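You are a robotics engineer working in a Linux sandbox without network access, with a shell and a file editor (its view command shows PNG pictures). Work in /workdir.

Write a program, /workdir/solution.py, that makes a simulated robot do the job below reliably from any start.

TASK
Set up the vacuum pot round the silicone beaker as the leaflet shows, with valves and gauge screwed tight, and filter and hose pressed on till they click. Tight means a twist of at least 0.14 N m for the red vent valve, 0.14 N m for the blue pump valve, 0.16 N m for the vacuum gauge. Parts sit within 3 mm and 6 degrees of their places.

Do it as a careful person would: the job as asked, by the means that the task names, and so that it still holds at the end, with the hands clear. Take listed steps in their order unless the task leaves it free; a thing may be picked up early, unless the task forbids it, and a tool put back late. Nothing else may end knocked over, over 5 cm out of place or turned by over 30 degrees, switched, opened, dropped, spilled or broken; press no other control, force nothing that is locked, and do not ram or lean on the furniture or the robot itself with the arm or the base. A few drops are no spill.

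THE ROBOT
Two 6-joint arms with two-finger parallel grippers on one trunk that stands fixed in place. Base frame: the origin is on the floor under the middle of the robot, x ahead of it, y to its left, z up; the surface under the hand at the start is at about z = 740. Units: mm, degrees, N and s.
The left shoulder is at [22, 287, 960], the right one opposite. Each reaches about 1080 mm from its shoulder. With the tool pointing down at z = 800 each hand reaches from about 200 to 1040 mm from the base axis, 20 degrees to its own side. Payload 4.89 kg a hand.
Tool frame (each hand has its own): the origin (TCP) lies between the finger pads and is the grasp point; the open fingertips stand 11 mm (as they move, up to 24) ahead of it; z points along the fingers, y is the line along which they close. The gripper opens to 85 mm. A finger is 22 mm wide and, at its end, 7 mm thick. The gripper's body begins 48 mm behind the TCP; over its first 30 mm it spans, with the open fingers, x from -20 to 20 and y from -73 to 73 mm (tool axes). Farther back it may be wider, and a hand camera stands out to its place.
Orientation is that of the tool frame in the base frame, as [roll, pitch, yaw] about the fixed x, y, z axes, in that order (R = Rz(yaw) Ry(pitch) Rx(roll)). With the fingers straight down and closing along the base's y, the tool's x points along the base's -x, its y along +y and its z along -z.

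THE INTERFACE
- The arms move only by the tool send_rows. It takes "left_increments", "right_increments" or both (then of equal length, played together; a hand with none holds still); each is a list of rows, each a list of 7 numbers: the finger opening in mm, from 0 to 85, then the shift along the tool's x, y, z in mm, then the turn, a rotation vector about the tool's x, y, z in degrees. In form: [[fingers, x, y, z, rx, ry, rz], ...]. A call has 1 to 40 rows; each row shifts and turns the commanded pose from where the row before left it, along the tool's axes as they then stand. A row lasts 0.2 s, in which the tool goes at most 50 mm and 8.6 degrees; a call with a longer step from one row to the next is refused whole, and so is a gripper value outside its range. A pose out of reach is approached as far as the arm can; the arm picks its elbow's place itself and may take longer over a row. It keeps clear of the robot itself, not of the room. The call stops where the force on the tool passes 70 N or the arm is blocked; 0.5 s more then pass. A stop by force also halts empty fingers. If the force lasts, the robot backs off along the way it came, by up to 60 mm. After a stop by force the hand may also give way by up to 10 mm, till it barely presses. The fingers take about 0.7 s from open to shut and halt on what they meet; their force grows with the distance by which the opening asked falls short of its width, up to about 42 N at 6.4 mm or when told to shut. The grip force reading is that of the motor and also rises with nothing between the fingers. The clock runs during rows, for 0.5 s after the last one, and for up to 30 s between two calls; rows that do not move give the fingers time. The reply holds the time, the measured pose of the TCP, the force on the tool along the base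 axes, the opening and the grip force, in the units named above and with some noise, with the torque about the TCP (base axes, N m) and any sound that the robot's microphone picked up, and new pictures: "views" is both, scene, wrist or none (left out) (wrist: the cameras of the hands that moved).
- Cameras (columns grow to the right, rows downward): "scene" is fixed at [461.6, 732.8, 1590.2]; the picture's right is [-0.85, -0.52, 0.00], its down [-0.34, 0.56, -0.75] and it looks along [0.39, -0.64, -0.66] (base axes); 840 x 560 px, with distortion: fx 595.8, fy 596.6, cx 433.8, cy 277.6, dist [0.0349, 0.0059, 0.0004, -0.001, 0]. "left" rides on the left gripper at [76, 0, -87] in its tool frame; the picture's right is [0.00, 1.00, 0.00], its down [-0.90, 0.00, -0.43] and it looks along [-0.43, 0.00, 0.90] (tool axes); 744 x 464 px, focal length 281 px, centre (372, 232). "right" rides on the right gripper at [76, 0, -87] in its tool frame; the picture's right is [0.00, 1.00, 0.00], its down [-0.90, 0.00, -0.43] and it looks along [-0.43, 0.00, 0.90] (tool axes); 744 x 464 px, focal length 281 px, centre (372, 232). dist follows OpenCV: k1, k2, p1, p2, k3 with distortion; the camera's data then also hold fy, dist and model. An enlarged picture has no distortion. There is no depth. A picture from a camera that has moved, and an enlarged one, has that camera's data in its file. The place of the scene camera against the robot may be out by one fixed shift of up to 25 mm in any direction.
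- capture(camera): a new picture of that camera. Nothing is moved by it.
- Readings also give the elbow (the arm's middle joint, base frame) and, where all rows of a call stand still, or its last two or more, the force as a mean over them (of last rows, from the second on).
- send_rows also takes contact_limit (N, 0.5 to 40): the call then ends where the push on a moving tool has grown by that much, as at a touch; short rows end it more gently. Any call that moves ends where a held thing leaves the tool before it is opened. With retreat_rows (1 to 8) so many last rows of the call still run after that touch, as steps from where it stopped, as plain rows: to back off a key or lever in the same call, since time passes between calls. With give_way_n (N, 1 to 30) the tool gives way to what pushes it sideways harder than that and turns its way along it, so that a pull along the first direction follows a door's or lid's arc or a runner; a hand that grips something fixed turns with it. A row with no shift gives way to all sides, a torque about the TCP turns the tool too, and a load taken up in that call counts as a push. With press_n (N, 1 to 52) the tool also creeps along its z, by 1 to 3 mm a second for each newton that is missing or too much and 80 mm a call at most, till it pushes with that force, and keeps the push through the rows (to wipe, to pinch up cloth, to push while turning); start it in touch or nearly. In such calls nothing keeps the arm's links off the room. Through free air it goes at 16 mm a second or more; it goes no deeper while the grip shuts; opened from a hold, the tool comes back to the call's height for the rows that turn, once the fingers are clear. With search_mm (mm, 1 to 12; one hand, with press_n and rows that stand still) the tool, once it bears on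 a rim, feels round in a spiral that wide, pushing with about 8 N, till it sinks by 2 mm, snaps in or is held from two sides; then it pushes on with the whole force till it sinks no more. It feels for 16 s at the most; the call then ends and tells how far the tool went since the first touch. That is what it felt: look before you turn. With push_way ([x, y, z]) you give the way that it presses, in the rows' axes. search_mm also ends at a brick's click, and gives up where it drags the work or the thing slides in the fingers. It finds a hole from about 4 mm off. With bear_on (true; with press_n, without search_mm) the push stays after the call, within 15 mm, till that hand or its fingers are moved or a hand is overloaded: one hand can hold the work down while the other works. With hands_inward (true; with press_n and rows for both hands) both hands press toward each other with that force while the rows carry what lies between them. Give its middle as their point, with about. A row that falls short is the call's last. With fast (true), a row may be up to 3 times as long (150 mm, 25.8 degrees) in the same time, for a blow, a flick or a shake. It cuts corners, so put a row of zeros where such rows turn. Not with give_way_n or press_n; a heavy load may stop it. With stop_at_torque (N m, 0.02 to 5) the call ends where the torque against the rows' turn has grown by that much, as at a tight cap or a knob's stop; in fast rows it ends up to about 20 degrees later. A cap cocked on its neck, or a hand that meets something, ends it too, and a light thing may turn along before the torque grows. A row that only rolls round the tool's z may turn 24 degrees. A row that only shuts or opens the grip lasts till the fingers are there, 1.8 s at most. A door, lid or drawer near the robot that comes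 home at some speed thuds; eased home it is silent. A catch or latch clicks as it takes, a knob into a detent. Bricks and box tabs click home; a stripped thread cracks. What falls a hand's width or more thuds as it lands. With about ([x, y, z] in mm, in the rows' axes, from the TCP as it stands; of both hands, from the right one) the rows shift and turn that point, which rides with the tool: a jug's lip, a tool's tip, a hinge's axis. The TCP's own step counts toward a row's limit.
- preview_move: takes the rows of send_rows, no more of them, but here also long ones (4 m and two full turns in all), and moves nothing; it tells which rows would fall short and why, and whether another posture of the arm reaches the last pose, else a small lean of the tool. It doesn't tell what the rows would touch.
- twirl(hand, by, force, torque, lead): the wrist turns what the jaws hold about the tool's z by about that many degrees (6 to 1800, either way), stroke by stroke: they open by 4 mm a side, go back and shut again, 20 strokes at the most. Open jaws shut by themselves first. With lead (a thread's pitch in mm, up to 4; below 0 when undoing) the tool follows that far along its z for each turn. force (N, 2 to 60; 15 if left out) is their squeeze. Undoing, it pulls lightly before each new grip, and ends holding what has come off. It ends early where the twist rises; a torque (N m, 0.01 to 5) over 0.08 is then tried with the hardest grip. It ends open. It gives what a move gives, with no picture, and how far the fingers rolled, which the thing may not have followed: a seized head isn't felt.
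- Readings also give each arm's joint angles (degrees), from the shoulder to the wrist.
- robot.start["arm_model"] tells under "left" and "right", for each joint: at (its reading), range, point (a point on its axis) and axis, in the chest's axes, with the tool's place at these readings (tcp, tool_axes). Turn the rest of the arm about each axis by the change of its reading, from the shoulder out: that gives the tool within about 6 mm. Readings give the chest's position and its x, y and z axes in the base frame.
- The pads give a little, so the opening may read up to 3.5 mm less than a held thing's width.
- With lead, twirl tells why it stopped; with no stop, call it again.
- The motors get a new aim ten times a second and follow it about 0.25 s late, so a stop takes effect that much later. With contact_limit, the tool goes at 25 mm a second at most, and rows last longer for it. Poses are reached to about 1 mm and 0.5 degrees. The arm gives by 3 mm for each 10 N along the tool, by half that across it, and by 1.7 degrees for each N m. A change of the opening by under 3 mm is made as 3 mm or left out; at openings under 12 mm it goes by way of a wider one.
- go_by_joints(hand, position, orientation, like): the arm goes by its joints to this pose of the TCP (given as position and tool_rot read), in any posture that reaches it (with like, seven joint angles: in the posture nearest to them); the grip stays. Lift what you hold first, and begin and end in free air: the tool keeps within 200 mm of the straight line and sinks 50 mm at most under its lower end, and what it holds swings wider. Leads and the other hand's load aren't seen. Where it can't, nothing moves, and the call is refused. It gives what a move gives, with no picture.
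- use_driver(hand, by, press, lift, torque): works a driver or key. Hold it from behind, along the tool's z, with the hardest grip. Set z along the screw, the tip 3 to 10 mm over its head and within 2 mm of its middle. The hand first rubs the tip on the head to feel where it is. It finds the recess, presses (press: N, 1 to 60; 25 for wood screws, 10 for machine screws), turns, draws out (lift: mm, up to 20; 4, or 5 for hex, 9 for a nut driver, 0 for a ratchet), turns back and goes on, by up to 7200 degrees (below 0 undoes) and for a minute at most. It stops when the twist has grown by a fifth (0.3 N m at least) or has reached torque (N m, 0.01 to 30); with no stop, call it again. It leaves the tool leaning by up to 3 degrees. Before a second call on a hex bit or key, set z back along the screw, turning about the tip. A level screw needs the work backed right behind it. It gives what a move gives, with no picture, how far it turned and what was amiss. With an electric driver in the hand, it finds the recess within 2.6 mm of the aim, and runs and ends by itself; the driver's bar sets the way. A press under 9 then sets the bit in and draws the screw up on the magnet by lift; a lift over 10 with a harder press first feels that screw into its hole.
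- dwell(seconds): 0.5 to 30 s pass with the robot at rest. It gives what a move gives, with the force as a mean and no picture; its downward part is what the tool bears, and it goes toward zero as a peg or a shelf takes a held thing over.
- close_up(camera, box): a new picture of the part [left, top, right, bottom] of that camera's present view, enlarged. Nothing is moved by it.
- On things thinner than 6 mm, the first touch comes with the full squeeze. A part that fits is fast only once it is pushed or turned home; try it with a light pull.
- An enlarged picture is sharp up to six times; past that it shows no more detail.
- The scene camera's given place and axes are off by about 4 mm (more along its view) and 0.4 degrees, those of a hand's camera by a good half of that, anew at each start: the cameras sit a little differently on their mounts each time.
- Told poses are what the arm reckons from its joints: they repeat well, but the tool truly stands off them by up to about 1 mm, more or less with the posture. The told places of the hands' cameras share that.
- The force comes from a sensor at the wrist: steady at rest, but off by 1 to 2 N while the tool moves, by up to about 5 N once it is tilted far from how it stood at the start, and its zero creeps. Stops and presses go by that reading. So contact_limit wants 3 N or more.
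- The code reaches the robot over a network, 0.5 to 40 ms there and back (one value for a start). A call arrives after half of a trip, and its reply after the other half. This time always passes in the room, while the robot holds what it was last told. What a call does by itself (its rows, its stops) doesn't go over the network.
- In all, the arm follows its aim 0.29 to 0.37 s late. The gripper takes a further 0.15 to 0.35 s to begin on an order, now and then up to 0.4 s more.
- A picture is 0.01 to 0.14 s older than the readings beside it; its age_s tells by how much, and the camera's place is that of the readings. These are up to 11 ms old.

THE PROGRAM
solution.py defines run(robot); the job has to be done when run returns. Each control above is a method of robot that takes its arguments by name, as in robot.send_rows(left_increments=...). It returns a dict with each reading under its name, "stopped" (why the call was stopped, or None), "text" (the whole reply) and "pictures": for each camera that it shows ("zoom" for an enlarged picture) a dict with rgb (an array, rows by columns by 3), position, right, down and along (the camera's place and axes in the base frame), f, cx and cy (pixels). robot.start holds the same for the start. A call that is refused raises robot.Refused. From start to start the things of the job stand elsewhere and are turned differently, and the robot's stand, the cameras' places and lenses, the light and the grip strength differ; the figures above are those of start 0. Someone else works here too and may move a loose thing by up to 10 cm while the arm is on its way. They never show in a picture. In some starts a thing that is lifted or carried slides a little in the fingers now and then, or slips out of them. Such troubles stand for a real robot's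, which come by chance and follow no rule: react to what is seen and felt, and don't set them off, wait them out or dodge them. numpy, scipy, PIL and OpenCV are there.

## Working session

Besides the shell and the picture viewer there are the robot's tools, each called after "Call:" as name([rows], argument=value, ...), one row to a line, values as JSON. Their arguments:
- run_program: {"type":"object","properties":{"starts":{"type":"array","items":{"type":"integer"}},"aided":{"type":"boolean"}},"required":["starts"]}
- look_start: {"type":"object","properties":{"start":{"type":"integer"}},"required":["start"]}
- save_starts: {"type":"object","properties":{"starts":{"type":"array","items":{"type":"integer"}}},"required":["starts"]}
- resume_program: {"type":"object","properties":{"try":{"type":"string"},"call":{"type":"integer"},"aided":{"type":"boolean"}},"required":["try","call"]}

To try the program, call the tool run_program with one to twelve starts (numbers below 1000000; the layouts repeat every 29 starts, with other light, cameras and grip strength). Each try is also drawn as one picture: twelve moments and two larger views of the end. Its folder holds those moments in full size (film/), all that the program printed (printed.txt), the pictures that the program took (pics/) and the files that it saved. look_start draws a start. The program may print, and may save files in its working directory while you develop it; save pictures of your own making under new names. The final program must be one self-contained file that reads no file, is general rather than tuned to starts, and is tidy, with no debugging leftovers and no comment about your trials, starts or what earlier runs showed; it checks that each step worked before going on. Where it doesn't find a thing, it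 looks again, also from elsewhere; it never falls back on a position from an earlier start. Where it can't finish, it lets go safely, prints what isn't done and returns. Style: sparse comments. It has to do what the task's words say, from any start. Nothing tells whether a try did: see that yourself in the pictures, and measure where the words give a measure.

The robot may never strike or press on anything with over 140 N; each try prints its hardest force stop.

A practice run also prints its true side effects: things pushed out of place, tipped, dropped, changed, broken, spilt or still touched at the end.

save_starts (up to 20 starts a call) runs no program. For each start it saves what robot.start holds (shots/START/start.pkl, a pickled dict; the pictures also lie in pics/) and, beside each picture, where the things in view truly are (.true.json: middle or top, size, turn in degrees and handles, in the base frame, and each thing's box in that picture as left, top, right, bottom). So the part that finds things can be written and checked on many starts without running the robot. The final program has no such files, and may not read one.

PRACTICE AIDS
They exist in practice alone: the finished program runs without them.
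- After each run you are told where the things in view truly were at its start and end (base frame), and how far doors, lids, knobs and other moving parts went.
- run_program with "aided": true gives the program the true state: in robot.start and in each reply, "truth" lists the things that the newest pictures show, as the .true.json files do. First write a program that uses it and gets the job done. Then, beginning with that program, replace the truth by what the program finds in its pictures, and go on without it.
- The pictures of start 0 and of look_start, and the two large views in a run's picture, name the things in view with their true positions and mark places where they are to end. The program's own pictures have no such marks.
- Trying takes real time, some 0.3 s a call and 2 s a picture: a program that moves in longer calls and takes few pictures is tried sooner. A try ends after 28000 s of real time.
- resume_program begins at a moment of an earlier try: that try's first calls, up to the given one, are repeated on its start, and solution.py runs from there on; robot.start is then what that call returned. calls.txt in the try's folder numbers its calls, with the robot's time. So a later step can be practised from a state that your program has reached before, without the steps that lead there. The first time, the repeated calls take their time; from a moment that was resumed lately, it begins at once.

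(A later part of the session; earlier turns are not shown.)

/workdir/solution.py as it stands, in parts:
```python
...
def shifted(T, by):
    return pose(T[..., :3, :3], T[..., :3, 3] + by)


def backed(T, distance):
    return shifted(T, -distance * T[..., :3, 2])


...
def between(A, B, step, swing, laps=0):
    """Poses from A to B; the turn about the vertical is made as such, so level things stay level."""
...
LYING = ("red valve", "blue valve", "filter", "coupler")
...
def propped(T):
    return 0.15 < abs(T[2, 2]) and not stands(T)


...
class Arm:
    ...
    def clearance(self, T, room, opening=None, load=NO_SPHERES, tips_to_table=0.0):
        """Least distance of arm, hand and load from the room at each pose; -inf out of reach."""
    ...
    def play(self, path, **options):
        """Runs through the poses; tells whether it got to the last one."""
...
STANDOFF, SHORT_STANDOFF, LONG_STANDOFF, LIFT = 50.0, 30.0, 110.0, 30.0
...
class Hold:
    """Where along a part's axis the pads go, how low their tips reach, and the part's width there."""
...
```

```bash
cd /workdir && for d in runs/057_*; do echo "== $d"; grep -E "pushed|stroke .*True" $d/trace.txt | cut -c1-170 | tail -8; cat $d/printed.txt | tail -3; done
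```

```text
== runs/057_start1020
[323 676]   stroke True False calls 2 twist -0.01 zero -0.03 F [-1.1 -4.   2.8] w 46.7 lid [654.3  30.8 983.2] yaw 89 tilt 0.0
[341 713]   stroke False True calls 14 twist 0.27 zero -0.01 F [ 0.  -1.   4.1] w 46.0 lid [654.3  30.8 983.2] yaw 89 tilt 0.0
[376 776]   pushed True [-0.8  0.3 -3.5] F [ 5.   1.4 24.5]
[376 776]   pushed True [-0.8  0.3 -3.5] F [ 5.   1.4 24.5]
[376 776]   pushed True [-0.8  0.3 -3.5] F [ 5.   1.4 24.5]
[513 1035]   pushed False [-0.3 -1.5 -1. ] F [ 1.4 -1.8 18.4]
[515 1037]   pushed True [-0.7 -0.4 -4.6] F [ 1.   1.  20.3]
[515 1037]   pushed True [-0.7 -0.4 -4.6] F [ 1.   1.  20.3]
coupler: no way to put the coupler on
coupler: the coupler now lies where it is easier to take
== runs/057_start1021
[350 670]   stroke True False calls 2 twist 0.07 zero 0.01 F [-2.5 -1.3  3.1] w 46.9 lid [663.4 102.4 982.9] yaw -3 tilt 0.0
[376 742]   stroke False True calls 13 twist 0.30 zero 0.04 F [ 0.  -0.4  4.2] w 46.9 lid [663.4 102.4 982.9] yaw -3 tilt 0.0
[410 806]   pushed True [-0.3 -0.7 -2.2] F [ 0.  -2.2 24.7]
[410 806]   pushed True [-0.3 -0.7 -2.2] F [ 0.  -2.2 24.7]
[410 806]   pushed True [-0.3 -0.7 -2.2] F [ 0.  -2.2 24.7]
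[481 940]   pushed False [-0.4  0.1 -0.5] F [ 0.5 -1.6 18.6]
[483 943]   pushed False [-0.3 -0.3 -5.3] F [-0.6  0.4 20.1]
[485 946]   pushed False [-0.1 -0.5 -8.9] F [-0.5  0.8 23.2]
coupler: the coupler now lies where it is easier to take
== runs/057_start1022
[378 744]   stroke True False calls 2 twist 0.03 zero 0.01 F [0.5 2.1 4.8] w 46.9 lid [650.9  26.9 981.7] yaw 21 tilt 0.0
[396 779]   stroke False True calls 14 twist 0.27 zero 0.03 F [-0.1 -1.8  4.8] w 46.9 lid [650.9  26.9 981.7] yaw 21 tilt 0.0
[430 846]   pushed True [ 1.2 -1.9  2.7] F [-0.4 -1.2  1.8]
[430 846]   pushed True [ 1.2 -1.9  2.7] F [-0.4 -1.2  1.8]
[430 846]   pushed True [ 1.2 -1.9  2.7] F [-0.4 -1.2  1.8]
[468 912]   pushed False [ 0.2  0.1 -2.2] F [-1.3  1.9 19.5]
[470 915]   pushed True [ 0.2 -0.  -2.3] F [-2.2  2.5 28.1]
[470 915]   pushed True [ 0.2 -0.  -2.3] F [-2.2  2.5 28.1]
gasket: the gasket has moved
blue valve: the right arm stopped: stopped in row 24 (right hand): the held thing left the tool; the commanded pose is now the measured one
blue valve: the right arm stopped: stopped in row 34 (right hand): the held thing left the tool; the commanded pose is now the measured one
== runs/057_start1023
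[614 1012]   stroke True False calls 2 twist 0.06 zero 0.00 F [ 2.3 -0.1  3. ] w 46.8 lid [813.   22.9 983.2] yaw -90 tilt 0.0
[646 1053]   stroke False True calls 13 twist 0.27 zero 0.00 F [ 0.9 -0.4  4. ] w 46.4 lid [813.   22.9 983.2] yaw -90 tilt 0.0
[680 1114]   pushed True [-0.8  0.8 -0.8] F [ 3.7  2.6 17.1]
[680 1114]   pushed True [-0.8  0.8 -0.8] F [ 3.7  2.6 17.1]
[680 1114]   pushed True [-0.8  0.8 -0.8] F [ 3.7  2.6 17.1]
[718 1180]   pushed False [-0.4 -0.7  0.4] F [ 2.3 -0.3 24.3]
[720 1183]   pushed False [-0.1 -0.8  1.2] F [0.6 0.9 3.3]
[722 1188]   pushed False [ 0.  -0.5  1. ] F [0.  1.5 4.2]
blue valve: the blue valve now lies where it is easier to take
== runs/057_start1024
[361 782]   stroke True False calls 2 twist 0.03 zero -0.02 F [ 1.8 -0.6  3.2] w 46.4 lid [776.2  28.6 985.2] yaw -88 tilt 0.0
[377 818]   stroke False True calls 12 twist 0.24 zero -0.01 F [ 0.8 -0.8  4.4] w 46.4 lid [776.2  28.6 985.2] yaw -88 tilt 0.0
[449 954]   pushed True [ 0.5 -0.1 -2. ] F [-1.4 -4.7 19.7]
[449 954]   pushed True [ 0.5 -0.1 -2. ] F [-1.4 -4.7 19.7]
[449 954]   pushed True [ 0.5 -0.1 -2. ] F [-1.4 -4.7 19.7]
[490 1024]   pushed False [-0.4 -0.7 -0.3] F [-1.  -1.5 19. ]
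[492 1026]   pushed False [-0.4 -0.9 -1.9] F [-0.4  1.8 26.4]
[494 1029]   pushed True [-0.8 -0.9 -2.5] F [-2.2  2.8  4.7]
beaker: the beaker has moved
blue valve: the blue valve now lies where it is easier to take
filter: the filter now lies where it is easier to take
== runs/057_start1025
[372 809]   stroke True False calls 2 twist 0.03 zero -0.01 F [-0.7 -3.4  3.4] w 46.8 lid [686.6 173.9 983.4] yaw -110 tilt 0.0
[388 846]   stroke False True calls 12 twist 0.23 zero -0.02 F [0.1 0.  5.5] w 46.8 lid [686.6 173.9 983.4] yaw -110 tilt 0.0
[436 941]   pushed True [ 1.   1.8 -2. ] F [-1.2  1.7 22.8]
[436 941]   pushed True [ 1.   1.8 -2. ] F [-1.2  1.7 22.8]
[436 941]   pushed True [ 1.   1.8 -2. ] F [-1.2  1.7 22.8]
[477 1022]   pushed False [-0.3 -0.5  0.5] F [ 7.3  0.5 25.4]
[478 1022]   pushed True [-0.2 -0.2 -0.7] F [ 7.1  2.1 23.9]
[478 1022]   pushed True [-0.2 -0.2 -0.7] F [ 7.1  2.1 23.9]
blue valve: the blue valve now lies where it is easier to take
blue valve: the right arm stopped: stopped in row 30 (right hand): the held thing left the tool; the commanded pose is now the measured one
== runs/057_start1026
[438 920]   stroke True False calls 2 twist 0.04 zero 0.00 F [ 1.  -0.4  2.2] w 46.8 lid [669.6  38.9 983.7] yaw -86 tilt 0.0
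[454 956]   stroke False True calls 12 twist 0.24 zero 0.00 F [ 0.9 -0.5  3.5] w 46.0 lid [669.6  38.9 983.7] yaw -86 tilt 0.0
[491 1027]   pushed True [ 1.1  0.1 -1.3] F [ 2.5  0.4 17.9]
[491 1027]   pushed True [ 1.1  0.1 -1.3] F [ 2.5  0.4 17.9]
[491 1027]   pushed True [ 1.1  0.1 -1.3] F [ 2.5  0.4 17.9]
[531 1099]   pushed True [-0.2  0.5 -4. ] F [ 9.1  3.3 23.8]
[531 1099]   pushed True [-0.2  0.5 -4. ] F [ 9.1  3.3 23.8]
[531 1099]   pushed True [-0.2  0.5 -4. ] F [ 9.1  3.3 23.8]
blue valve: the blue valve has left the fingers
blue valve: the blue valve now lies where it is easier to take
blue valve: the blue valve has moved
== runs/057_start1027
[429 815]   stroke True False calls 2 twist 0.06 zero 0.02 F [-1.6 -2.3  2.7] w 46.1 lid [807.5  86.7 983. ] yaw -88 tilt 0.0
[447 851]   stroke False True calls 14 twist 0.29 zero 0.05 F [-1.2  0.2  5. ] w 46.8 lid [807.5  86.7 983. ] yaw -88 tilt 0.0
[500 954]   pushed True [ 0.6 -0.2 -0.4] F [ 1.3 -0.1 17.5]
[500 954]   pushed True [ 0.6 -0.2 -0.4] F [ 1.3 -0.1 17.5]
[500 954]   pushed True [ 0.6 -0.2 -0.4] F [ 1.3 -0.1 17.5]
[645 1184]   pushed False [0.2 0.2 1.7] F [ 0.1  0.6 21.8]
[647 1187]   pushed True [-0.1  0.3  1.2] F [ 0.6  1.  28.7]
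[647 1187]   pushed True [-0.1  0.3  1.2] F [ 0.6  1.  28.7]
coupler: the coupler has moved
coupler: the coupler has moved
coupler: the coupler doesn't show as it should in the fingers
== runs/057_start1028
[339 709]   stroke True False calls 2 twist 0.06 zero 0.03 F [0.3 0.4 3.6] w 46.5 lid [725.4  63.5 982.8] yaw -88 tilt 0.0
[355 742]   stroke False True calls 12 twist 0.26 zero 0.02 F [0.7 0.8 4.4] w 46.8 lid [725.4  63.5 982.8] yaw -88 tilt 0.0
[391 815]   pushed True [ 0.5  0.3 -1.2] F [ 3.1  3.9 15.6]
[391 815]   pushed True [ 0.5  0.3 -1.2] F [ 3.1  3.9 15.6]
[391 815]   pushed True [ 0.5  0.3 -1.2] F [ 3.1  3.9 15.6]
[559 1114]   pushed False [-4.  -1.5  1.5] F [ 2.2  3.4 23.6]
[560 1115]   pushed True [-3.9 -0.8 -1.2] F [ 1.1  1.6 19.7]
[560 1115]   pushed True [-3.9 -0.8 -1.2] F [ 1.1  1.6 19.7]
coupler: the grip on the coupler has the wrong width
coupler: the coupler has left the fingers
coupler: the right arm stopped: stopped in row 4 (right hand): the held thing left the tool; the commanded pose is now the measured one
== runs/057_start1029
[366 731]   stroke True False calls 2 twist 0.04 zero 0.00 F [-0.2  0.7  3.2] w 46.4 lid [722.8  80.  981.8] yaw -92 tilt 0.0
[384 767]   stroke False True calls 14 twist 0.24 zero 0.00 F [-0.1  0.4  4.8] w 46.8 lid [722.8  80.  981.8] yaw -92 tilt 0.0
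[418 832]   pushed True [-0.6  0.2 -1.3] F [ 4.6  0.6 19.3]
[418 832]   pushed True [-0.6  0.2 -1.3] F [ 4.6  0.6 19.3]
[418 832]   pushed True [-0.6  0.2 -1.3] F [ 4.6  0.6 19.3]
[475 938]   pushed False [-0.4 -0.6  0.7] F [-0.6  1.  18.3]
[477 940]   pushed True [-0.3 -0.3 -2.4] F [-0.4  1.3 24. ]
[477 940]   pushed True [-0.3 -0.3 -2.4] F [-0.4  1.3 24. ]
beaker: the beaker has moved
blue valve: the right arm stopped: stopped in row 23 (right hand): the held thing left the tool; the commanded pose is now the measured one
== runs/057_start1030
[319 652]   stroke True False calls 2 twist 0.03 zero 0.01 F [ 0.3 -2.2  3.9] w 46.8 lid [745.1  75.3 982.6] yaw -93 tilt 0.0
[335 690]   stroke False True calls 12 twist 0.22 zero -0.02 F [0.9 1.1 5.3] w 46.8 lid [745.1  75.3 982.6] yaw -93 tilt 0.0
[388 781]   pushed True [ 1.8  0.2 -0.4] F [ 2.4  1.6 16.1]
[388 781]   pushed True [ 1.8  0.2 -0.4] F [ 2.4  1.6 16.1]
[388 781]   pushed True [ 1.8  0.2 -0.4] F [ 2.4  1.6 16.1]
[462 917]   pushed False [ 0.1 -0.8  0.2] F [ 3.5 -0.1 25.7]
[464 919]   pushed False [ 0.3 -1.   0.6] F [ 0.1 -1.3  5.8]
[466 924]   pushed False [ 0.3 -1.   0.5] F [-0.9 -0.7  6.2]
filter: the right arm stopped: stopped in row 14 (right hand): the held thing left the tool; the commanded pose is now the measured one
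coupler: the right arm stopped: stopped in row 17 (right hand): the held thing left the tool; the commanded pose is now the measured one
== runs/057_start1031
[318 682]   stroke True False calls 2 twist 0.04 zero 0.01 F [0.2 0.3 2.2] w 46.9 lid [714.3 180.  982.5] yaw -94 tilt 0.0
[334 716]   stroke False True calls 12 twist 0.23 zero -0.01 F [-0.3 -0.1  4. ] w 46.9 lid [714.3 180.  982.5] yaw -94 tilt 0.0
[384 817]   pushed True [ 0.5  0.1 -0.8] F [ 5.8  3.9 18.3]
[384 817]   pushed True [ 0.5  0.1 -0.8] F [ 5.8  3.9 18.3]
[384 817]   pushed True [ 0.5  0.1 -0.8] F [ 5.8  3.9 18.3]
[434 907]   pushed False [-0.1 -1.6  2.2] F [ 3.7  2.8 24.3]
[436 910]   pushed False [-0.6 -1.8  2. ] F [-0.8  3.8  5.2]
[438 915]   pushed False [-0.7 -2.2  2. ] F [0.6 5.4 4.8]
```

```bash
cd /workdir && for s in 1021 1023 1030 1031; do echo "== $s"; tail -22 runs/057_start$s/trace.txt | cut -c1-220; done; ls runs/057_start1021; grep -n "def push\|def press\|click" src/*.py
```

```text
== 1021
[449 875]   locate 0.66 0.66 by [-1.3  1.3  1.1] coupler [929.6 -19.1 887.9] yaw -106 tilt 90.0
[451 875] PLAN coupler  right 8.7 w 18.7 25.7 pick lean 46 tw -96 lo place lean 45 tw -81 hi yaw -2
[455 887]   locate 0.67 0.67 by [-0.  -1.4  0.7] coupler [929.9 -20.5 888.6] yaw -105 tilt 90.4
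[459 894]   took 0.57 shown 0.57 [-0. -0. -0.] 0.0 w 18.9 coupler [930.6 -20.5 888.6] yaw -104 tilt 90.3 F [-0.6 -0.5  0.9]
[462 906]   looks left ['lean 60 tw 165 lo', 'lean 40 tw 150 lo'] across -12
[468 917]   aside 0.66 call 465 by [ 3.1  0.2 -2. ] sw -4.6 bare False coupler [ 724.8  104.5 1115.6] yaw 76 tilt 4.6
[469 917]   held 0.49 [ 2.1 -0.1  1.6] 0.2 SLID coupler [ 724.6  104.9 1112.4] yaw -2 tilt 0.2
[469 917]   support True 0.72 0.72 by [-0.4  0.7 -0.3] seat [ 723.   102.7 1041.7] blue valve [ 723.   102.7 1002. ] yaw -1 tilt 0.0
[473 923]   held 0.62 [0.3 0.1 0.2] 0.0 SLID coupler [ 723.3  103.3 1064.4] yaw 4 tilt 0.3
[473 923]   support True 0.60 0.48 by [ 0.  -0.1  0.4] seat [ 723.   102.7 1042.1] blue valve [ 723.   102.7 1002.4] yaw -1 tilt 0.0
[475 929]   lower [-7.6  1.5 13.3] F [0.  0.1 3.4]
[477 934]   lower [-0.4  0.6  0.1] F [0.3 0.1 2.1]
[479 937]   push10 False [-0.6  0.6  0. ] F [-0.5 -0.1  5.8]
[481 940]   pushed False [-0.4  0.1 -0.5] F [ 0.5 -1.6 18.6]
[483 943]   pushed False [-0.3 -0.3 -5.3] F [-0.6  0.4 20.1]
[485 946]   pushed False [-0.1 -0.5 -8.9] F [-0.5  0.8 23.2]
[489 952] STROKE coupler left 1 lean 0 tw -0 hi
[494 963]   support True 0.65 0.37 by [ 1.7 -1.4  1.2] seat [ 724.7  101.3 1043.3] blue valve [ 724.7  101.3 1003.6] yaw -1 tilt 0.0
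[496 972]     > left ['heard: snap', 'stopped in row 34 touch'] F [-0.2 -2.9  4. ] w 0.0
[497 974]   ok press None
[497 974] DONE coupler cpu 93
[503 986] END cpu 93
== 1023
[693 1130]   locate 0.67 0.66 by [ 0.4 -0.9  0.2] coupler [ 776.5 -151.2  887.2] yaw 118 tilt 90.2
[697 1138]   took 0.73 shown 0.73 [ 0. -0. -0.] 0.0 w 18.4 coupler [ 775.9 -151.4  887.2] yaw 119 tilt 90.2 F [ 0.3  0.6 -0.6]
[699 1147]   looks left ['lean 40 tw 150 lo', 'lean 60 tw 150 lo'] across -25
[705 1157]   aside 0.64 call 702 by [ 3.5  0.2 -0.7] sw -2.9 bare False coupler [ 814.3  -36.2 1115.3] yaw 66 tilt 3.2
[706 1157]   held 0.65 [ 1.8  0.1 -0.4] 0.2  coupler [ 813.5  -37.2 1111.7] yaw -15 tilt 0.3
[706 1157]   support True 0.77 0.72 by [-1.3  1.1 -1.2] seat [ 812.5  -36.8 1040.9] blue valve [ 812.5  -36.8 1001.2] yaw 0 tilt 0.0
[710 1164]   held 0.74 [ 2.   0.3 -0.5] 0.1 SLID coupler [ 813.1  -37.1 1065.7] yaw -15 tilt 0.2
[710 1164]   support True 0.57 0.58 by [ 0.6  1.2 -0.5] seat [ 813.   -35.6 1040.4] blue valve [ 813.   -35.6 1000.7] yaw 0 tilt 0.0
[712 1168]   lower [-6.4  3.5 19.2] F [ 1.  -0.2  2.2]
[714 1174]   lower [-0.2 -0.7  3.6] F [ 0.1 -0.2  0.2]
[716 1177]   push10 False [-0.4 -0.5  3. ] F [ 2.1  0.9 10. ]
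[718 1180]   pushed False [-0.4 -0.7  0.4] F [ 2.3 -0.3 24.3]
[720 1183]     > right ['stopped in row 6  touch'] F [0.6 0.9 3.3] w 18.8
[720 1183]   pushed False [-0.1 -0.8  1.2] F [0.6 0.9 3.3]
[722 1188]     > right ['stopped in row 17 touch'] F [0.  1.5 4.2] w 18.8
[722 1188]   pushed False [ 0.  -0.5  1. ] F [0.  1.5 4.2]
[726 1192] STROKE coupler right 1 lean 12 tw -128 hi
[729 1197]   support True 0.61 0.39 by [ 1.4 -0.3 -0. ] seat [ 814.4  -35.9 1040.3] blue valve [ 814.4  -35.9 1000.6] yaw 1 tilt 0.0
[731 1206]     > right ['heard: snap', 'stopped in row 34 touch'] F [-0.1  0.   3.9] w 0.0
[732 1207]   ok press None
[732 1207] DONE coupler cpu 81
[738 1219] END cpu 81
== 1030
[436 863]   locate 0.58 0.58 by [-0.1  0.4 -0.3] coupler [922.5 -70.6 886.7] yaw -146 tilt 89.9
[440 871]   took 0.68 shown 0.68 [ 0.  0. -0.] 0.0 w 18.9 coupler [922.5 -70.3 886.6] yaw -147 tilt 89.8 F [ 0.8 -0.2  0.3]
[443 882]   looks left ['lean 60 tw 180 lo', 'lean 40 tw 165 lo'] across -3
[449 892]   aside 0.69 call 446 by [-0.3 -0.4 -2.5] sw -4.3 bare False coupler [ 741.6   14.9 1112.6] yaw 79 tilt 4.6
[450 892]   held 0.60 [ 0.8 -0.5  0.6] 0.3  coupler [ 741.9   15.8 1111.7] yaw -4 tilt 0.4
[450 892]   support True 0.70 0.61 by [-3.4  2.2 -2.2] seat [ 738.1   17.4 1038.8] blue valve [738.1  17.4 999.1] yaw -1 tilt 0.0
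[454 898]   held 0.55 [ 0.2 -0.4  0.1] 0.1  coupler [ 738.2   17.9 1061.9] yaw -4 tilt 0.3
[454 898]   support True 0.54 0.39 0.40 0.54 0.39 0.40 0.54 0.43 by [0.4 0.1 0.4] seat [ 738.5   17.5 1039.2] blue valve [738.5  17.5 999.5] yaw -0 tilt 0.0
[456 905]   lower [-6.9  0.1 15.4] F [0.1 0.2 2.3]
[458 910]   lower [ 0.2 -0.5  2.7] F [1.6 0.2 1.5]
[460 913]   push10 False [ 0.2 -0.5  2.5] F [ 1.8 -1.  10.6]
[462 917]   pushed False [ 0.1 -0.8  0.2] F [ 3.5 -0.1 25.7]
[464 919]     > right ['stopped in row 6  touch'] F [ 0.1 -1.3  5.8] w 18.5
[464 919]   pushed False [ 0.3 -1.   0.6] F [ 0.1 -1.3  5.8]
[466 924]     > right ['stopped in row 18 touch'] F [-0.9 -0.7  6.2] w 18.9
[466 924]   pushed False [ 0.3 -1.   0.5] F [-0.9 -0.7  6.2]
[470 929] STROKE coupler left 1 lean 0 tw -0 hi
[475 938]   support True 0.77 0.50 by [-1.1 -2.1  1.7] seat [ 737.4   15.4 1040.9] blue valve [ 737.4   15.4 1001.2] yaw -1 tilt 0.0
[477 947]     > left ['heard: snap', 'stopped in row 33 touch'] F [ 0.3 -1.   4.2] w 0.0
[478 949]   ok press None
[478 949] DONE coupler cpu 86
[484 961] END cpu 86
== 1031
[411 870]   aside 0.65 call 408 by [ 2.5 -0.   1. ] sw 10.2 bare False coupler [ 713.9  118.2 1109.8] yaw -102 tilt 10.2
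[412 870]   NEWSEAT right lean 51 tw -102 hi yaw -4
[414 874]   looks left ['lean 60 tw 165 lo', 'lean 40 tw 150 lo'] across -11
[420 884]   aside 0.58 call 417 by [-4.   0.2 -5.1] sw -9.7 bare False coupler [ 713.7  115.3 1109.9] yaw 78 tilt 9.8
[422 884]   held 0.63 [-0.1 -0.2 -0.1] 0.1  coupler [ 713.6  116.4 1110.2] yaw 78 tilt 9.8
[422 884]   support True 0.69 0.49 by [-0.7  2.7 -0.5] seat [ 713.4  121.6 1038.7] blue valve [713.4 121.6 999. ] yaw -0 tilt 0.0
[426 890]   held 0.65 [ 0.  -0.2  0. ] 0.1  coupler [ 713.2  122.1 1061.5] yaw -4 tilt 0.2
[426 890]   support True 0.55 0.43 by [ 0.5 -0.6  1.1] seat [ 713.9  121.  1039.8] blue valve [ 713.9  121.  1000.1] yaw -0 tilt 0.0
[428 895]   lower [-5.7  0.2 17.9] F [ 0.8 -1.7 -0.3]
[430 900]   lower [-0.  -1.1  7.9] F [-0.2 -0.4 -0.1]
[432 903]   push10 False [-0.3 -1.4  2.5] F [2.1 1.7 9.8]
[434 907]   pushed False [-0.1 -1.6  2.2] F [ 3.7  2.8 24.3]
[436 910]     > right ['stopped in row 6  touch'] F [-0.8  3.8  5.2] w 18.7
[436 910]   pushed False [-0.6 -1.8  2. ] F [-0.8  3.8  5.2]
[438 915]     > right ['stopped in row 18 touch'] F [0.6 5.4 4.8] w 18.7
[438 915]   pushed False [-0.7 -2.2  2. ] F [0.6 5.4 4.8]
[442 920] STROKE coupler left 1 lean 0 tw -0 hi
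[447 930]   support True 0.73 0.40 by [-1.6 -3.1  1.6] seat [ 712.3  117.8 1041.4] blue valve [ 712.3  117.8 1001.7] yaw -0 tilt 0.0
[449 938]     > left ['heard: snap', 'stopped in row 34 touch'] F [ 0.4 -1.2  1.4] w 0.0
[450 940]   ok press None
[450 940] DONE coupler cpu 82
[456 953] END cpu 83
aside465.pkl
calls.txt
film
film.png
pics
printed.txt
rows.txt
scene.pkl
scene113.pkl
scene136.pkl
scene209.pkl
scene289.pkl
scene385.pkl
scene419.pkl
scene451.pkl
scene65.pkl
scene90.pkl
solution.py
start.pkl
trace.txt
views.pkl
src/c_arm.py:43:    def clicked(self):
src/c_arm.py:44:        return max(self.sounds.rfind("snap"), self.sounds.rfind("click")) > self.sounds.rfind("pop")
src/h_job.py:89:        self.held, self.done, self.clicked = None, [], {}
src/h_job.py:594:    def push(self, force, depth):
src/h_job.py:598:        if not arm.clicked:
src/h_job.py:600:        if not arm.clicked:
src/h_job.py:610:                self.clicked[name] = False
src/h_job.py:628:            if not arm.clicked:  # let go under load, it could spring off
src/h_job.py:633:        self.clicked[name] = arm.clicked
src/h_job.py:644:    def press(self, name):
src/h_job.py:662:        self.clicked[name] = arm.clicked
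src/h_job.py:663:        if met_nothing and not arm.clicked:
src/h_job.py:667:        if not arm.clicked:
src/h_job.py:670:            raise Trouble(f"the {name} hasn't clicked")
src/h_job.py:785:                elif name in PUSH_FITS and not self.clicked[name]:
```

```bash
cd /workdir && for n in 1393 1763 2098 2355; do sed -n "$((n-2)),$((n+2))p" solution.py; echo ------; done; cat mk.sh
```

```text
    across, size, spheres = LYING_HOLDS[name], height_of(name), spheres_of(name, T)
    foot, axis, ground = T[:3, 3], T[:3, 2], T[2, 3] - foot_height(name, T[:3, :3])
    lengthways, rolls = Hold(size / 2, across.floor, size, size + 16), (0, -10, 10, -20, 20, -30, 30)[:3 if name in LYING and not propped(T) else 7]
    for side, lean, high in product((0, 180, 90, -90), (0, 15, 30, 45), (True, False)):
        hold, towards = lengthways if side % 180 else across, azimuth(axis) + side
------

        def fitted(T, play):
            spread = [play, 0.5, 0.2, 0.5, 0.4 * play, 0.5] if small else [play, 0.5, play, 2 if self.name == "gasket" else 0.5, 1.5 * play, 2]
            return fit_solids([view], SHAPES[self.name], T, spread, frame, pivot=pivot)

------
        room, shares = self.planner.room(arm), np.linspace(0.1, 1, 10)[:, None]
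        ways = [90 * unit(Z + slope * heading(towards)) for slope in (0, 0.3, 1, 3) for towards in range(0, 360, 30)]
        return max(ways, key=lambda way: arm.clearance(shifted(arm.aim, shares * way), room, load=arm.load).clip(-50, 8).mean() + way[2] / 45)

    def reach(self, arm, tool):
------
        arm.bear_down(tool[2, 3] - 27, PUSH_FORCE + 3)
        met_nothing = arm.pose[2, 3] < tool[2, 3] - 14
        arm.play(np.concatenate([between(arm.aim, shifted(tool, 8 * Z), 8, 3), between(shifted(tool, 8 * Z), backed(tool, SHORT_STANDOFF), 8, 3)]))
        self.clicked[name] = arm.clicked
        if met_nothing and not arm.clicked:
------
#!/bin/sh
cd /workdir; cat src/[a-h]_*.py > solution.py; [ "$1" = clean ] || cat dev/trace.py $2 >> solution.py; python -m py_compile solution.py && wc -l solution.py
```

```bash
cd /workdir && python - <<'EOF'
import sys
sys.path.insert(0,'dev')
from ed import sub
import glob
def rep(old,new):
    n=0
    for f in sorted(glob.glob('src/[a-h]_*.py')):
        s=open(f).read()
        if old in s:
            assert s.count(old)==1
            open(f,'w').write(s.replace(old,new)); n+=1
    assert n==1,(n,old)
rep("""    lengthways, rolls = Hold(size / 2, across.floor, size, size + 16), (0, -10, 10, -20, 20, -30, 30)[:3 if name in LYING and not propped(T) else 7]
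""","""    lengthways = Hold(size / 2, across.floor, size, size + 16)
    rolls = (0, -10, 10, -20, 20, -30, 30)[:3 if name in LYING and not propped(T) else 7]
""")
rep("""            spread = [play, 0.5, 0.2, 0.5, 0.4 * play, 0.5] if small else [play, 0.5, play, 2 if self.name == "gasket" else 0.5, 1.5 * play, 2]
""","""            tilt = 2 if self.name == "gasket" else 0.5
            spread = [play, 0.5, 0.2, 0.5, 0.4 * play, 0.5] if small else [play, 0.5, play, tilt, 1.5 * play, 2]
""")
rep("""        return max(ways, key=lambda way: arm.clearance(shifted(arm.aim, shares * way), room, load=arm.load).clip(-50, 8).mean() + way[2] / 45)
""","""
        def merit(way):
            return arm.clearance(shifted(arm.aim, shares * way), room, load=arm.load).clip(-50, 8).mean() + way[2] / 45

        return max(ways, key=merit)
""")
rep("""        arm.play(np.concatenate([between(arm.aim, shifted(tool, 8 * Z), 8, 3), between(shifted(tool, 8 * Z), backed(tool, SHORT_STANDOFF), 8, 3)]))
""","""        above = shifted(tool, 8 * Z)
        arm.play(np.concatenate([between(arm.aim, above, 8, 3), between(above, backed(tool, SHORT_STANDOFF), 8, 3)]))
""")
EOF
./mk.sh clean; python dev/unused.py; sed -n 636,675p src/h_job.py; grep -n "#" solution.py | cut -c1-170
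```

```text
2523 solution.py
undefined set()
long lines []
        scene.built.append(name)
        self.let_go(arm, held.hold.opening)
        self.clicked[name] = arm.clicked
        if name not in (*TWISTS, *PUSH_FITS):
            self.look_over(arm, name)

    def look_over(self, arm, name):
        scene, camera = self.scene, self.cameras[arm]
        views = [camera.look()]
        if self.look_down(arm, scene.seat(name) + (height_of(name) + 190) * Z, arm.aim):
            views.append(camera.look(points_round("pot", shifted(scene.poses["pot"], 90 * Z), 10)))
        self.inspect(name, views)

    def press(self, name):
        """Pushes the part home with the shut fingertips."""
        top = height_of(name) * Z

        def tool_at(lean):
            R = leaning(0, lean)
            return pose(R, top - R @ [-8 * (lean > 0), 0, fingertip(0)])

        arm, (tool,) = self.planner.stroke(name, tool_at, 0, [1])
        arm.opening = 0.0
        self.go(arm, backed(shifted(tool, self.scene.poses[name][:3, 3]), SHORT_STANDOFF))
        self.check_support(name, [self.cameras[arm].look()])
        tool = shifted(tool, self.scene.poses[name][:3, 3])
        arm.line(shifted(tool, 8 * Z), 8)
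        arm.sounds = ""
        arm.bear_down(tool[2, 3] - 27, PUSH_FORCE + 3)
        met_nothing = arm.pose[2, 3] < tool[2, 3] - 14
        above = shifted(tool, 8 * Z)
        arm.play(np.concatenate([between(arm.aim, above, 8, 3), between(above, backed(tool, SHORT_STANDOFF), 8, 3)]))
        self.clicked[name] = arm.clicked
        if met_nothing and not arm.clicked:
            self.scene.built.remove(name)
            self.scene.forget(name)
            raise Trouble(f"the {name} has come off")
        if not arm.clicked:
            arm.opening = 85.0
            self.look_over(arm, name)
36:# ---------------------------------------------------------------- geometry
118:# ---------------------------------------------------------------- the hand's shape
173:# ---------------------------------------------------------------- the parts' shapes
186:    ball: float = 0.0  # radius of the spheres that stand for a wall with room on both sides
244:# For each part in the leaflet's order: what it goes on, and where in that part's frame.
257:# The angles of its axis from the vertical at which a part can come to rest when it doesn't stand.
260:HOSE_END = np.linspace([35, 0, 26, 7], [110, 0, -5, 40], 6)  # spheres round where the hose may hang from the coupler
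325:# ---------------------------------------------------------------- arms
447:                shift, swing = step[:3, 3].round(1), turn_vector(step[:3, :3]).round(2)  # as the robot takes them
540:# ---------------------------------------------------------------- pictures
810:# ---------------------------------------------------------------- finding things
1003:        shown = shares(views[0], outline(views[0], COUPLER_BODY, body.pose, others)[0]).sum()  # seen end on, it proves little
1130:# ---------------------------------------------------------------- what is known of the table
1200:                    fit.score *= 1 - 0.8 * brass_share(close, self.seat(name) + 8 * Z)  # the nipple would be hidden
1319:# ---------------------------------------------------------------- planning
1347:# How far along its axis a lying part may be taken from the best place, where room is short.
1365:    second: "Plan" = None  # for the other hand, which takes the part over at the goal
1385:        if name == "beaker":  # for one that stands against the pot's wall
1402:            if "valve" in name:  # with the fingertips above the hose
1537:        fine = (winding < 125) & ((points - lid) @ unit((scene.seat("coupler") - lid) * [1, 1, 0]) > 0)  # on the blue valve's side
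1623:        if name == "coupler":  # its hose may push it on till that is straight
1644:            chosen.cost += 15 * self.scene.tangled  # a caught hose only comes free when the pads are off the collar
1651:                    # The hose turns the coupler part of the way back.
1698:# ---------------------------------------------------------------- the job
1702:PITCH, FREE_TURN = 1.35, 950  # the thread runs free for at least this many degrees
1709:    rest: float  # height of the part's foot over its seat when it is just set on
1710:    missed: float  # and when it has missed
1711:    sink: float  # this far below a miss it is surely on
1713:    beside: float = 0.0  # this far off the middle it surely stands on top of the stud or nipple
1759:        if small:  # too small to show its distance
1788:    # -------- moving
1823:    # -------- looking
2067:    # -------- handling
2079:        spare = 7 if name == "coupler" and self.misgrips[name] > 1 else 2.5  # the hose may have to be pinched with it
2142:        held.arm.grip(held.hold.width + 4)  # so close, the pads keep it from rolling off
2192:        in_hand[1, 3] -= apply(in_hand, 29 * Z)[1]  # the pads centre it
2248:                if held.side_view and views[0].eye[2] < arm.pose[2, 3] - 5:  # from so low, the lid hardly shows
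2326:            for depth in (11, 16, 21):  # the arm gives
2328:            if not arm.clicked:  # let go under load, it could spring off
2456:    # -------- the steps
```

```bash
cd /workdir && grep -n '"""' solution.py | cut -c1-175 | head -220; grep -n "open(\|pickle\|print(\|truth\|os\.\|import " solution.py
```

```text
1:"""Sets up the vacuum pot: beaker, gasket, lid, valves, gauge, filter and hose.
5:"""
22:    """A step did not work."""
27:    """A thing has been found away from where it was."""
32:    """A thing doesn't show anywhere."""
99:    """Tool orientation with the wrist leaning towards an azimuth."""
107:    """Poses from A to B; the turn about the vertical is made as such, so level things stay level."""
121:    """How far the fingertips stand ahead of the TCP."""
126:    """Low and high corners in the tool frame, for the half of the hand with y > 0."""
151:    """Of points in the tool frame."""
157:    """The room between two hands, each given as pose and opening; more is asked far from the fingertips."""
177:    """A cone's frustum from a to b, perhaps with a bore; paint names its colour, if it has a plain one."""
284:    """The corners of a box round the part."""
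299:    """How high the part's origin is over the top that it rests on."""
304:    """The part resting in that orientation, with a mark on its axis over the spot."""
321:    """The frame that a grasp follows: the part's own or, for a small one that lies, a level one."""
335:    """What an arm has to keep clear of: the table top and spheres (x, y, z, radius)."""
373:        """Joint angles, the points elbow to flange, and whether each pose is within reach."""
397:        """Least distance of arm, hand and load from the room at each pose; -inf out of reach."""
426:        """Grows as joints near their limits; inf out of reach."""
442:        """Runs through the poses; tells whether it got to the last one."""
463:        """Aims down as far as that height, and stops where the tool pushes with that force in all."""
471:        """Comes to rest in free air, and goes on from where the tool is measured to be."""
486:        """Stops on the way from start to goal, the most direct first; a load is kept low."""
509:        """A clear path by the first of the detours that has one, or None."""
556:    """The commonest of the picture's warmer colours."""
564:    """From 0 to 1, how well colours match a paint; tint is the table's chroma in this camera."""
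586:    """Which lines of sight from eye to points pass through the solid (all in its part's frame)."""
601:    """A hand camera's picture, with the hand as it stood."""
633:        """Which points lie in the picture, hidden neither by the hand nor by the (solids, pose) things."""
653:    """Points along the outline of a convex body, and their outward normals in the picture."""
667:    """The visible edges of a part: points, outward normals and the paint within."""
682:    """How much each point looks like its edge, at 41 offsets of step mm along its normal."""
707:    """Moves a part onto the pictures' edges; spread: its freedom along and about the frame's axes."""
768:    """The outline of both finger pads."""
789:        """A new picture, enlarged on these points."""
800:        """Takes the table's tint and the camera's place on the hand; the open hand has to look down on the table."""
835:    """The picture laid on the level plane at that height, and where the mask leaves it free."""
843:    """Where the level at that height shows, past hand and things, and where it is bare wood."""
855:    """Edges as complex numbers of size up to 1, at twice the angle of their normal from the first axis."""
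862:    """How well a level circle round each cell follows the picture's edges."""
892:    """How much each cell looks like the middle of a patch of that paint and size."""
898:    """Groups of poses, one for each place where the part may rest on that level."""
925:    """The picture's edge field as two channels, without the hand's edges and those of the things."""
935:    """Weights by which edges that crowd together in the picture count once."""
941:    """How well the outline follows the edge field, for each shift from T."""
953:    """Poses at any tilt with the lowest point as high as one of the spots; those that follow the edges best come first."""
969:    """Fits a part with the freedom that its way of resting leaves it."""
982:    """From 0 to 1, how well the coupler shows blue on its collar and nowhere else."""
995:    """Fits the coupler at any tilt with its collar about there, resting on that level if one is given."""
1019:    """Improves on a poor fit of the coupler, which its hose may prop up at any tilt."""
1028:    """The poses about its axis in which the coupler can rest."""
1040:    """Fits for a part at any tilt and standing; standing is favoured if it does about as well."""
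1075:    """The one of the coupler's poses at which its barb shows best; the hose doesn't pass for it."""
1088:    """Whether the hose is missing from the barb's end, as it is when it runs through the coupler's body."""
1100:    """From the size in which the gasket shows; None if it doesn't."""
1111:    """Splits a map of what isn't bare table into its large and its small things."""
1120:    """Spheres along the outlines of the large things that lie behind a given x."""
1161:        """The heights at which the part may rest: the table's and, once it has been moved, the lid's and its seat's."""
1169:        """Takes a part's new pose; what is built on it goes along."""
1180:        """The best fit among the places in the view where the part may rest, each looked at closely."""
1212:        """Searches the view for those of the parts that haven't shown clearly yet."""
1223:        """Fits a part of the stack with what is screwed onto it; if that has moved far, the pot is taken to have moved."""
1242:        """Fits for a part that has fallen near the place and may lean on something, the best first."""
1253:        """The likeliest place in the air round the pot at which two of the views show the coupler's collar; None if there is none."""
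1267:        """Maps what lies on the table besides the parts, each place from the nearest view."""
1284:        """Maps more finely where the hose passes the coupler."""
1294:        """About where the hose leaves the pump."""
1299:        """How far the barb of a coupler at T is turned from the way to the pump; the hose tells the sense of a half turn."""
1307:        """Sets the table's height by how the large parts show from several places."""
1328:    """Where along a part's axis the pads go, how low their tips reach, and the part's width there."""
1369:    """The tool's pose with the pads' middle through point and their lowest corner at the height floor."""
1379:    """Grasps that come from the part's top."""
1390:    """Grasps from above for a part that lies or leans."""
1413:    """Grasps on the top of a coupler that the giver holds by its foot, all in the coupler's frame."""
1437:        """The cost of working at each of these poses; inf where the arm can't."""
1448:        """How much hose or other low things lie under the fingers or between them."""
1455:        """Ways to take the part from this pose, the best first."""
1469:        """Costs and goals within reach, the best first, for a part that is at T when the tool is at start."""
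1486:        """Whether the coupler can go from T to the goal without a loop in the hose."""
1495:        """Stops for the coupler that don't pull on the hose and that draw it out from under the pot's handle."""
1518:        """The best way to bring the part from T to one of the goals."""
1527:        """Poses in the air beside the pot for a coupler that is at T, and what speaks against each."""
1542:        """Whether the arm can come to the tool's pose while the other one stands at its own."""
1548:        """The best way to carry the coupler by its foot with one hand and to put it on with the other."""
1570:        """Poses from which the arm's camera sees a part in the other hand about along the line on which the pads close."""
1582:        """The end of a clear straight line on which the held coupler draws the hose taut; None if there is none."""
1592:        """The poses in which the part may go on, and what speaks against each."""
1609:        """Bare places on the table among the things, each with room round it, for a part that is at T."""
1632:        """Poses at a spot on the table for a part that rests as in T; one that has tumbled is raised or laid down."""
1639:        """A plan that brings the part to its seat or, failing that, to a better place on the table."""
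1666:        """Where the part that is held at T can be put down, the best first."""
1677:        """The arm and its best run of clear poses clockwise round the part, as from the part's foot."""
1742:        """Fits the part at any swivel between the pads; no swivel is favoured."""
1754:        """Fits the part with the freedom that it has between the pads."""
1826:        """Brings the empty hand's camera to eye, looking straight down, with the hand turned about as given."""
1846:        """Finds the table, the parts and what else is in the way."""
1870:        """Takes a new look at what lies round a place."""
1881:        """Looks for a lost part from above, first where it was last."""
1900:        """Looks from three sides for a part that may have come to rest at any tilt."""
1910:        """Looks for the coupler where its hose may hold it off the table; tells whether it is there."""
1923:        """Looks closely at a loose part before it is taken."""
1946:        """Looks down on the loose coupler, for how its hose lies."""
1960:        """Follows the part if it has slid in the fingers since it last showed."""
1975:        """Checks with the other hand's camera how the part sits, as its own can't tell a swivel from a slide.
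1978:        """
2003:        """Measures where the part's seat is."""
2029:        """Searches the view for the pot, by what lies on top of it."""
2048:        """Checks that the part sits on its seat, and notes it as built if so."""
2097:        """The clearest straight line for lifting a part off what it leans on."""
2107:        """Goes in along the fingers, feeling for anything in the way."""
2129:        """Lowers the held part towards T till it bears; tells how far above T it is then."""
2155:        """Poses for the other hand on the held part, those turned most like the given one first."""
2180:        """Passes the held part to the other hand, which takes it by its top. Returns its pose on the seat."""
2203:        """Draws the hose taut if it is caught in the held coupler; tells whether that has swivelled in the pads."""
2218:        """Poses on its seat for the part as it sits in the fingers, first with the camera above it."""
2227:        """Plans anew how the held part goes on; a coupler that has swivelled may have to change hands."""
2240:        """Brings the held part just over its seat, by sight. Returns its pose on the seat."""
2269:        """Brings the held part over T and lowers it till it bears; tells its height over T."""
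2276:        """Lowers the held part onto its seat, feeling round if it misses."""
2295:        """Pushes the held part down its nipple, which leads it sideways; tells its height over its seat."""
2305:        """Takes the part from the table and leaves it on its seat."""
2345:        """Pushes the part home with the shut fingertips."""
2374:        """Turns the part down, stroke by stroke, till the wrist feels the twist asked for."""
2405:        """One stroke, bearing down so that the lid stays put; tells whether the twist has reached its aim."""
2421:        """The lid's shift from the pot's middle and its turn from the line of the handles, as seen from over each of them."""
2437:        """Screwing shifts the lid within its play; eases it back, with the gauge for a knob."""
2459:        """Empties the hand after a mishap."""
2496:        """Lets go of anything held and takes the hands away."""
6:from collections import Counter
7:from contextlib import suppress
8:from dataclasses import dataclass, replace
9:from itertools import islice, product
11:import cv2
12:import numpy as np
13:from scipy.spatial import KDTree
14:from scipy.spatial.distance import cdist
15:from scipy.spatial.transform import Rotation
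2490:                print(f"{name}: {trouble}")
2522:        print(f"Stopped, as {trouble}. Not done: {', '.join(name for name in SEATS if name not in job.done)}.")
```

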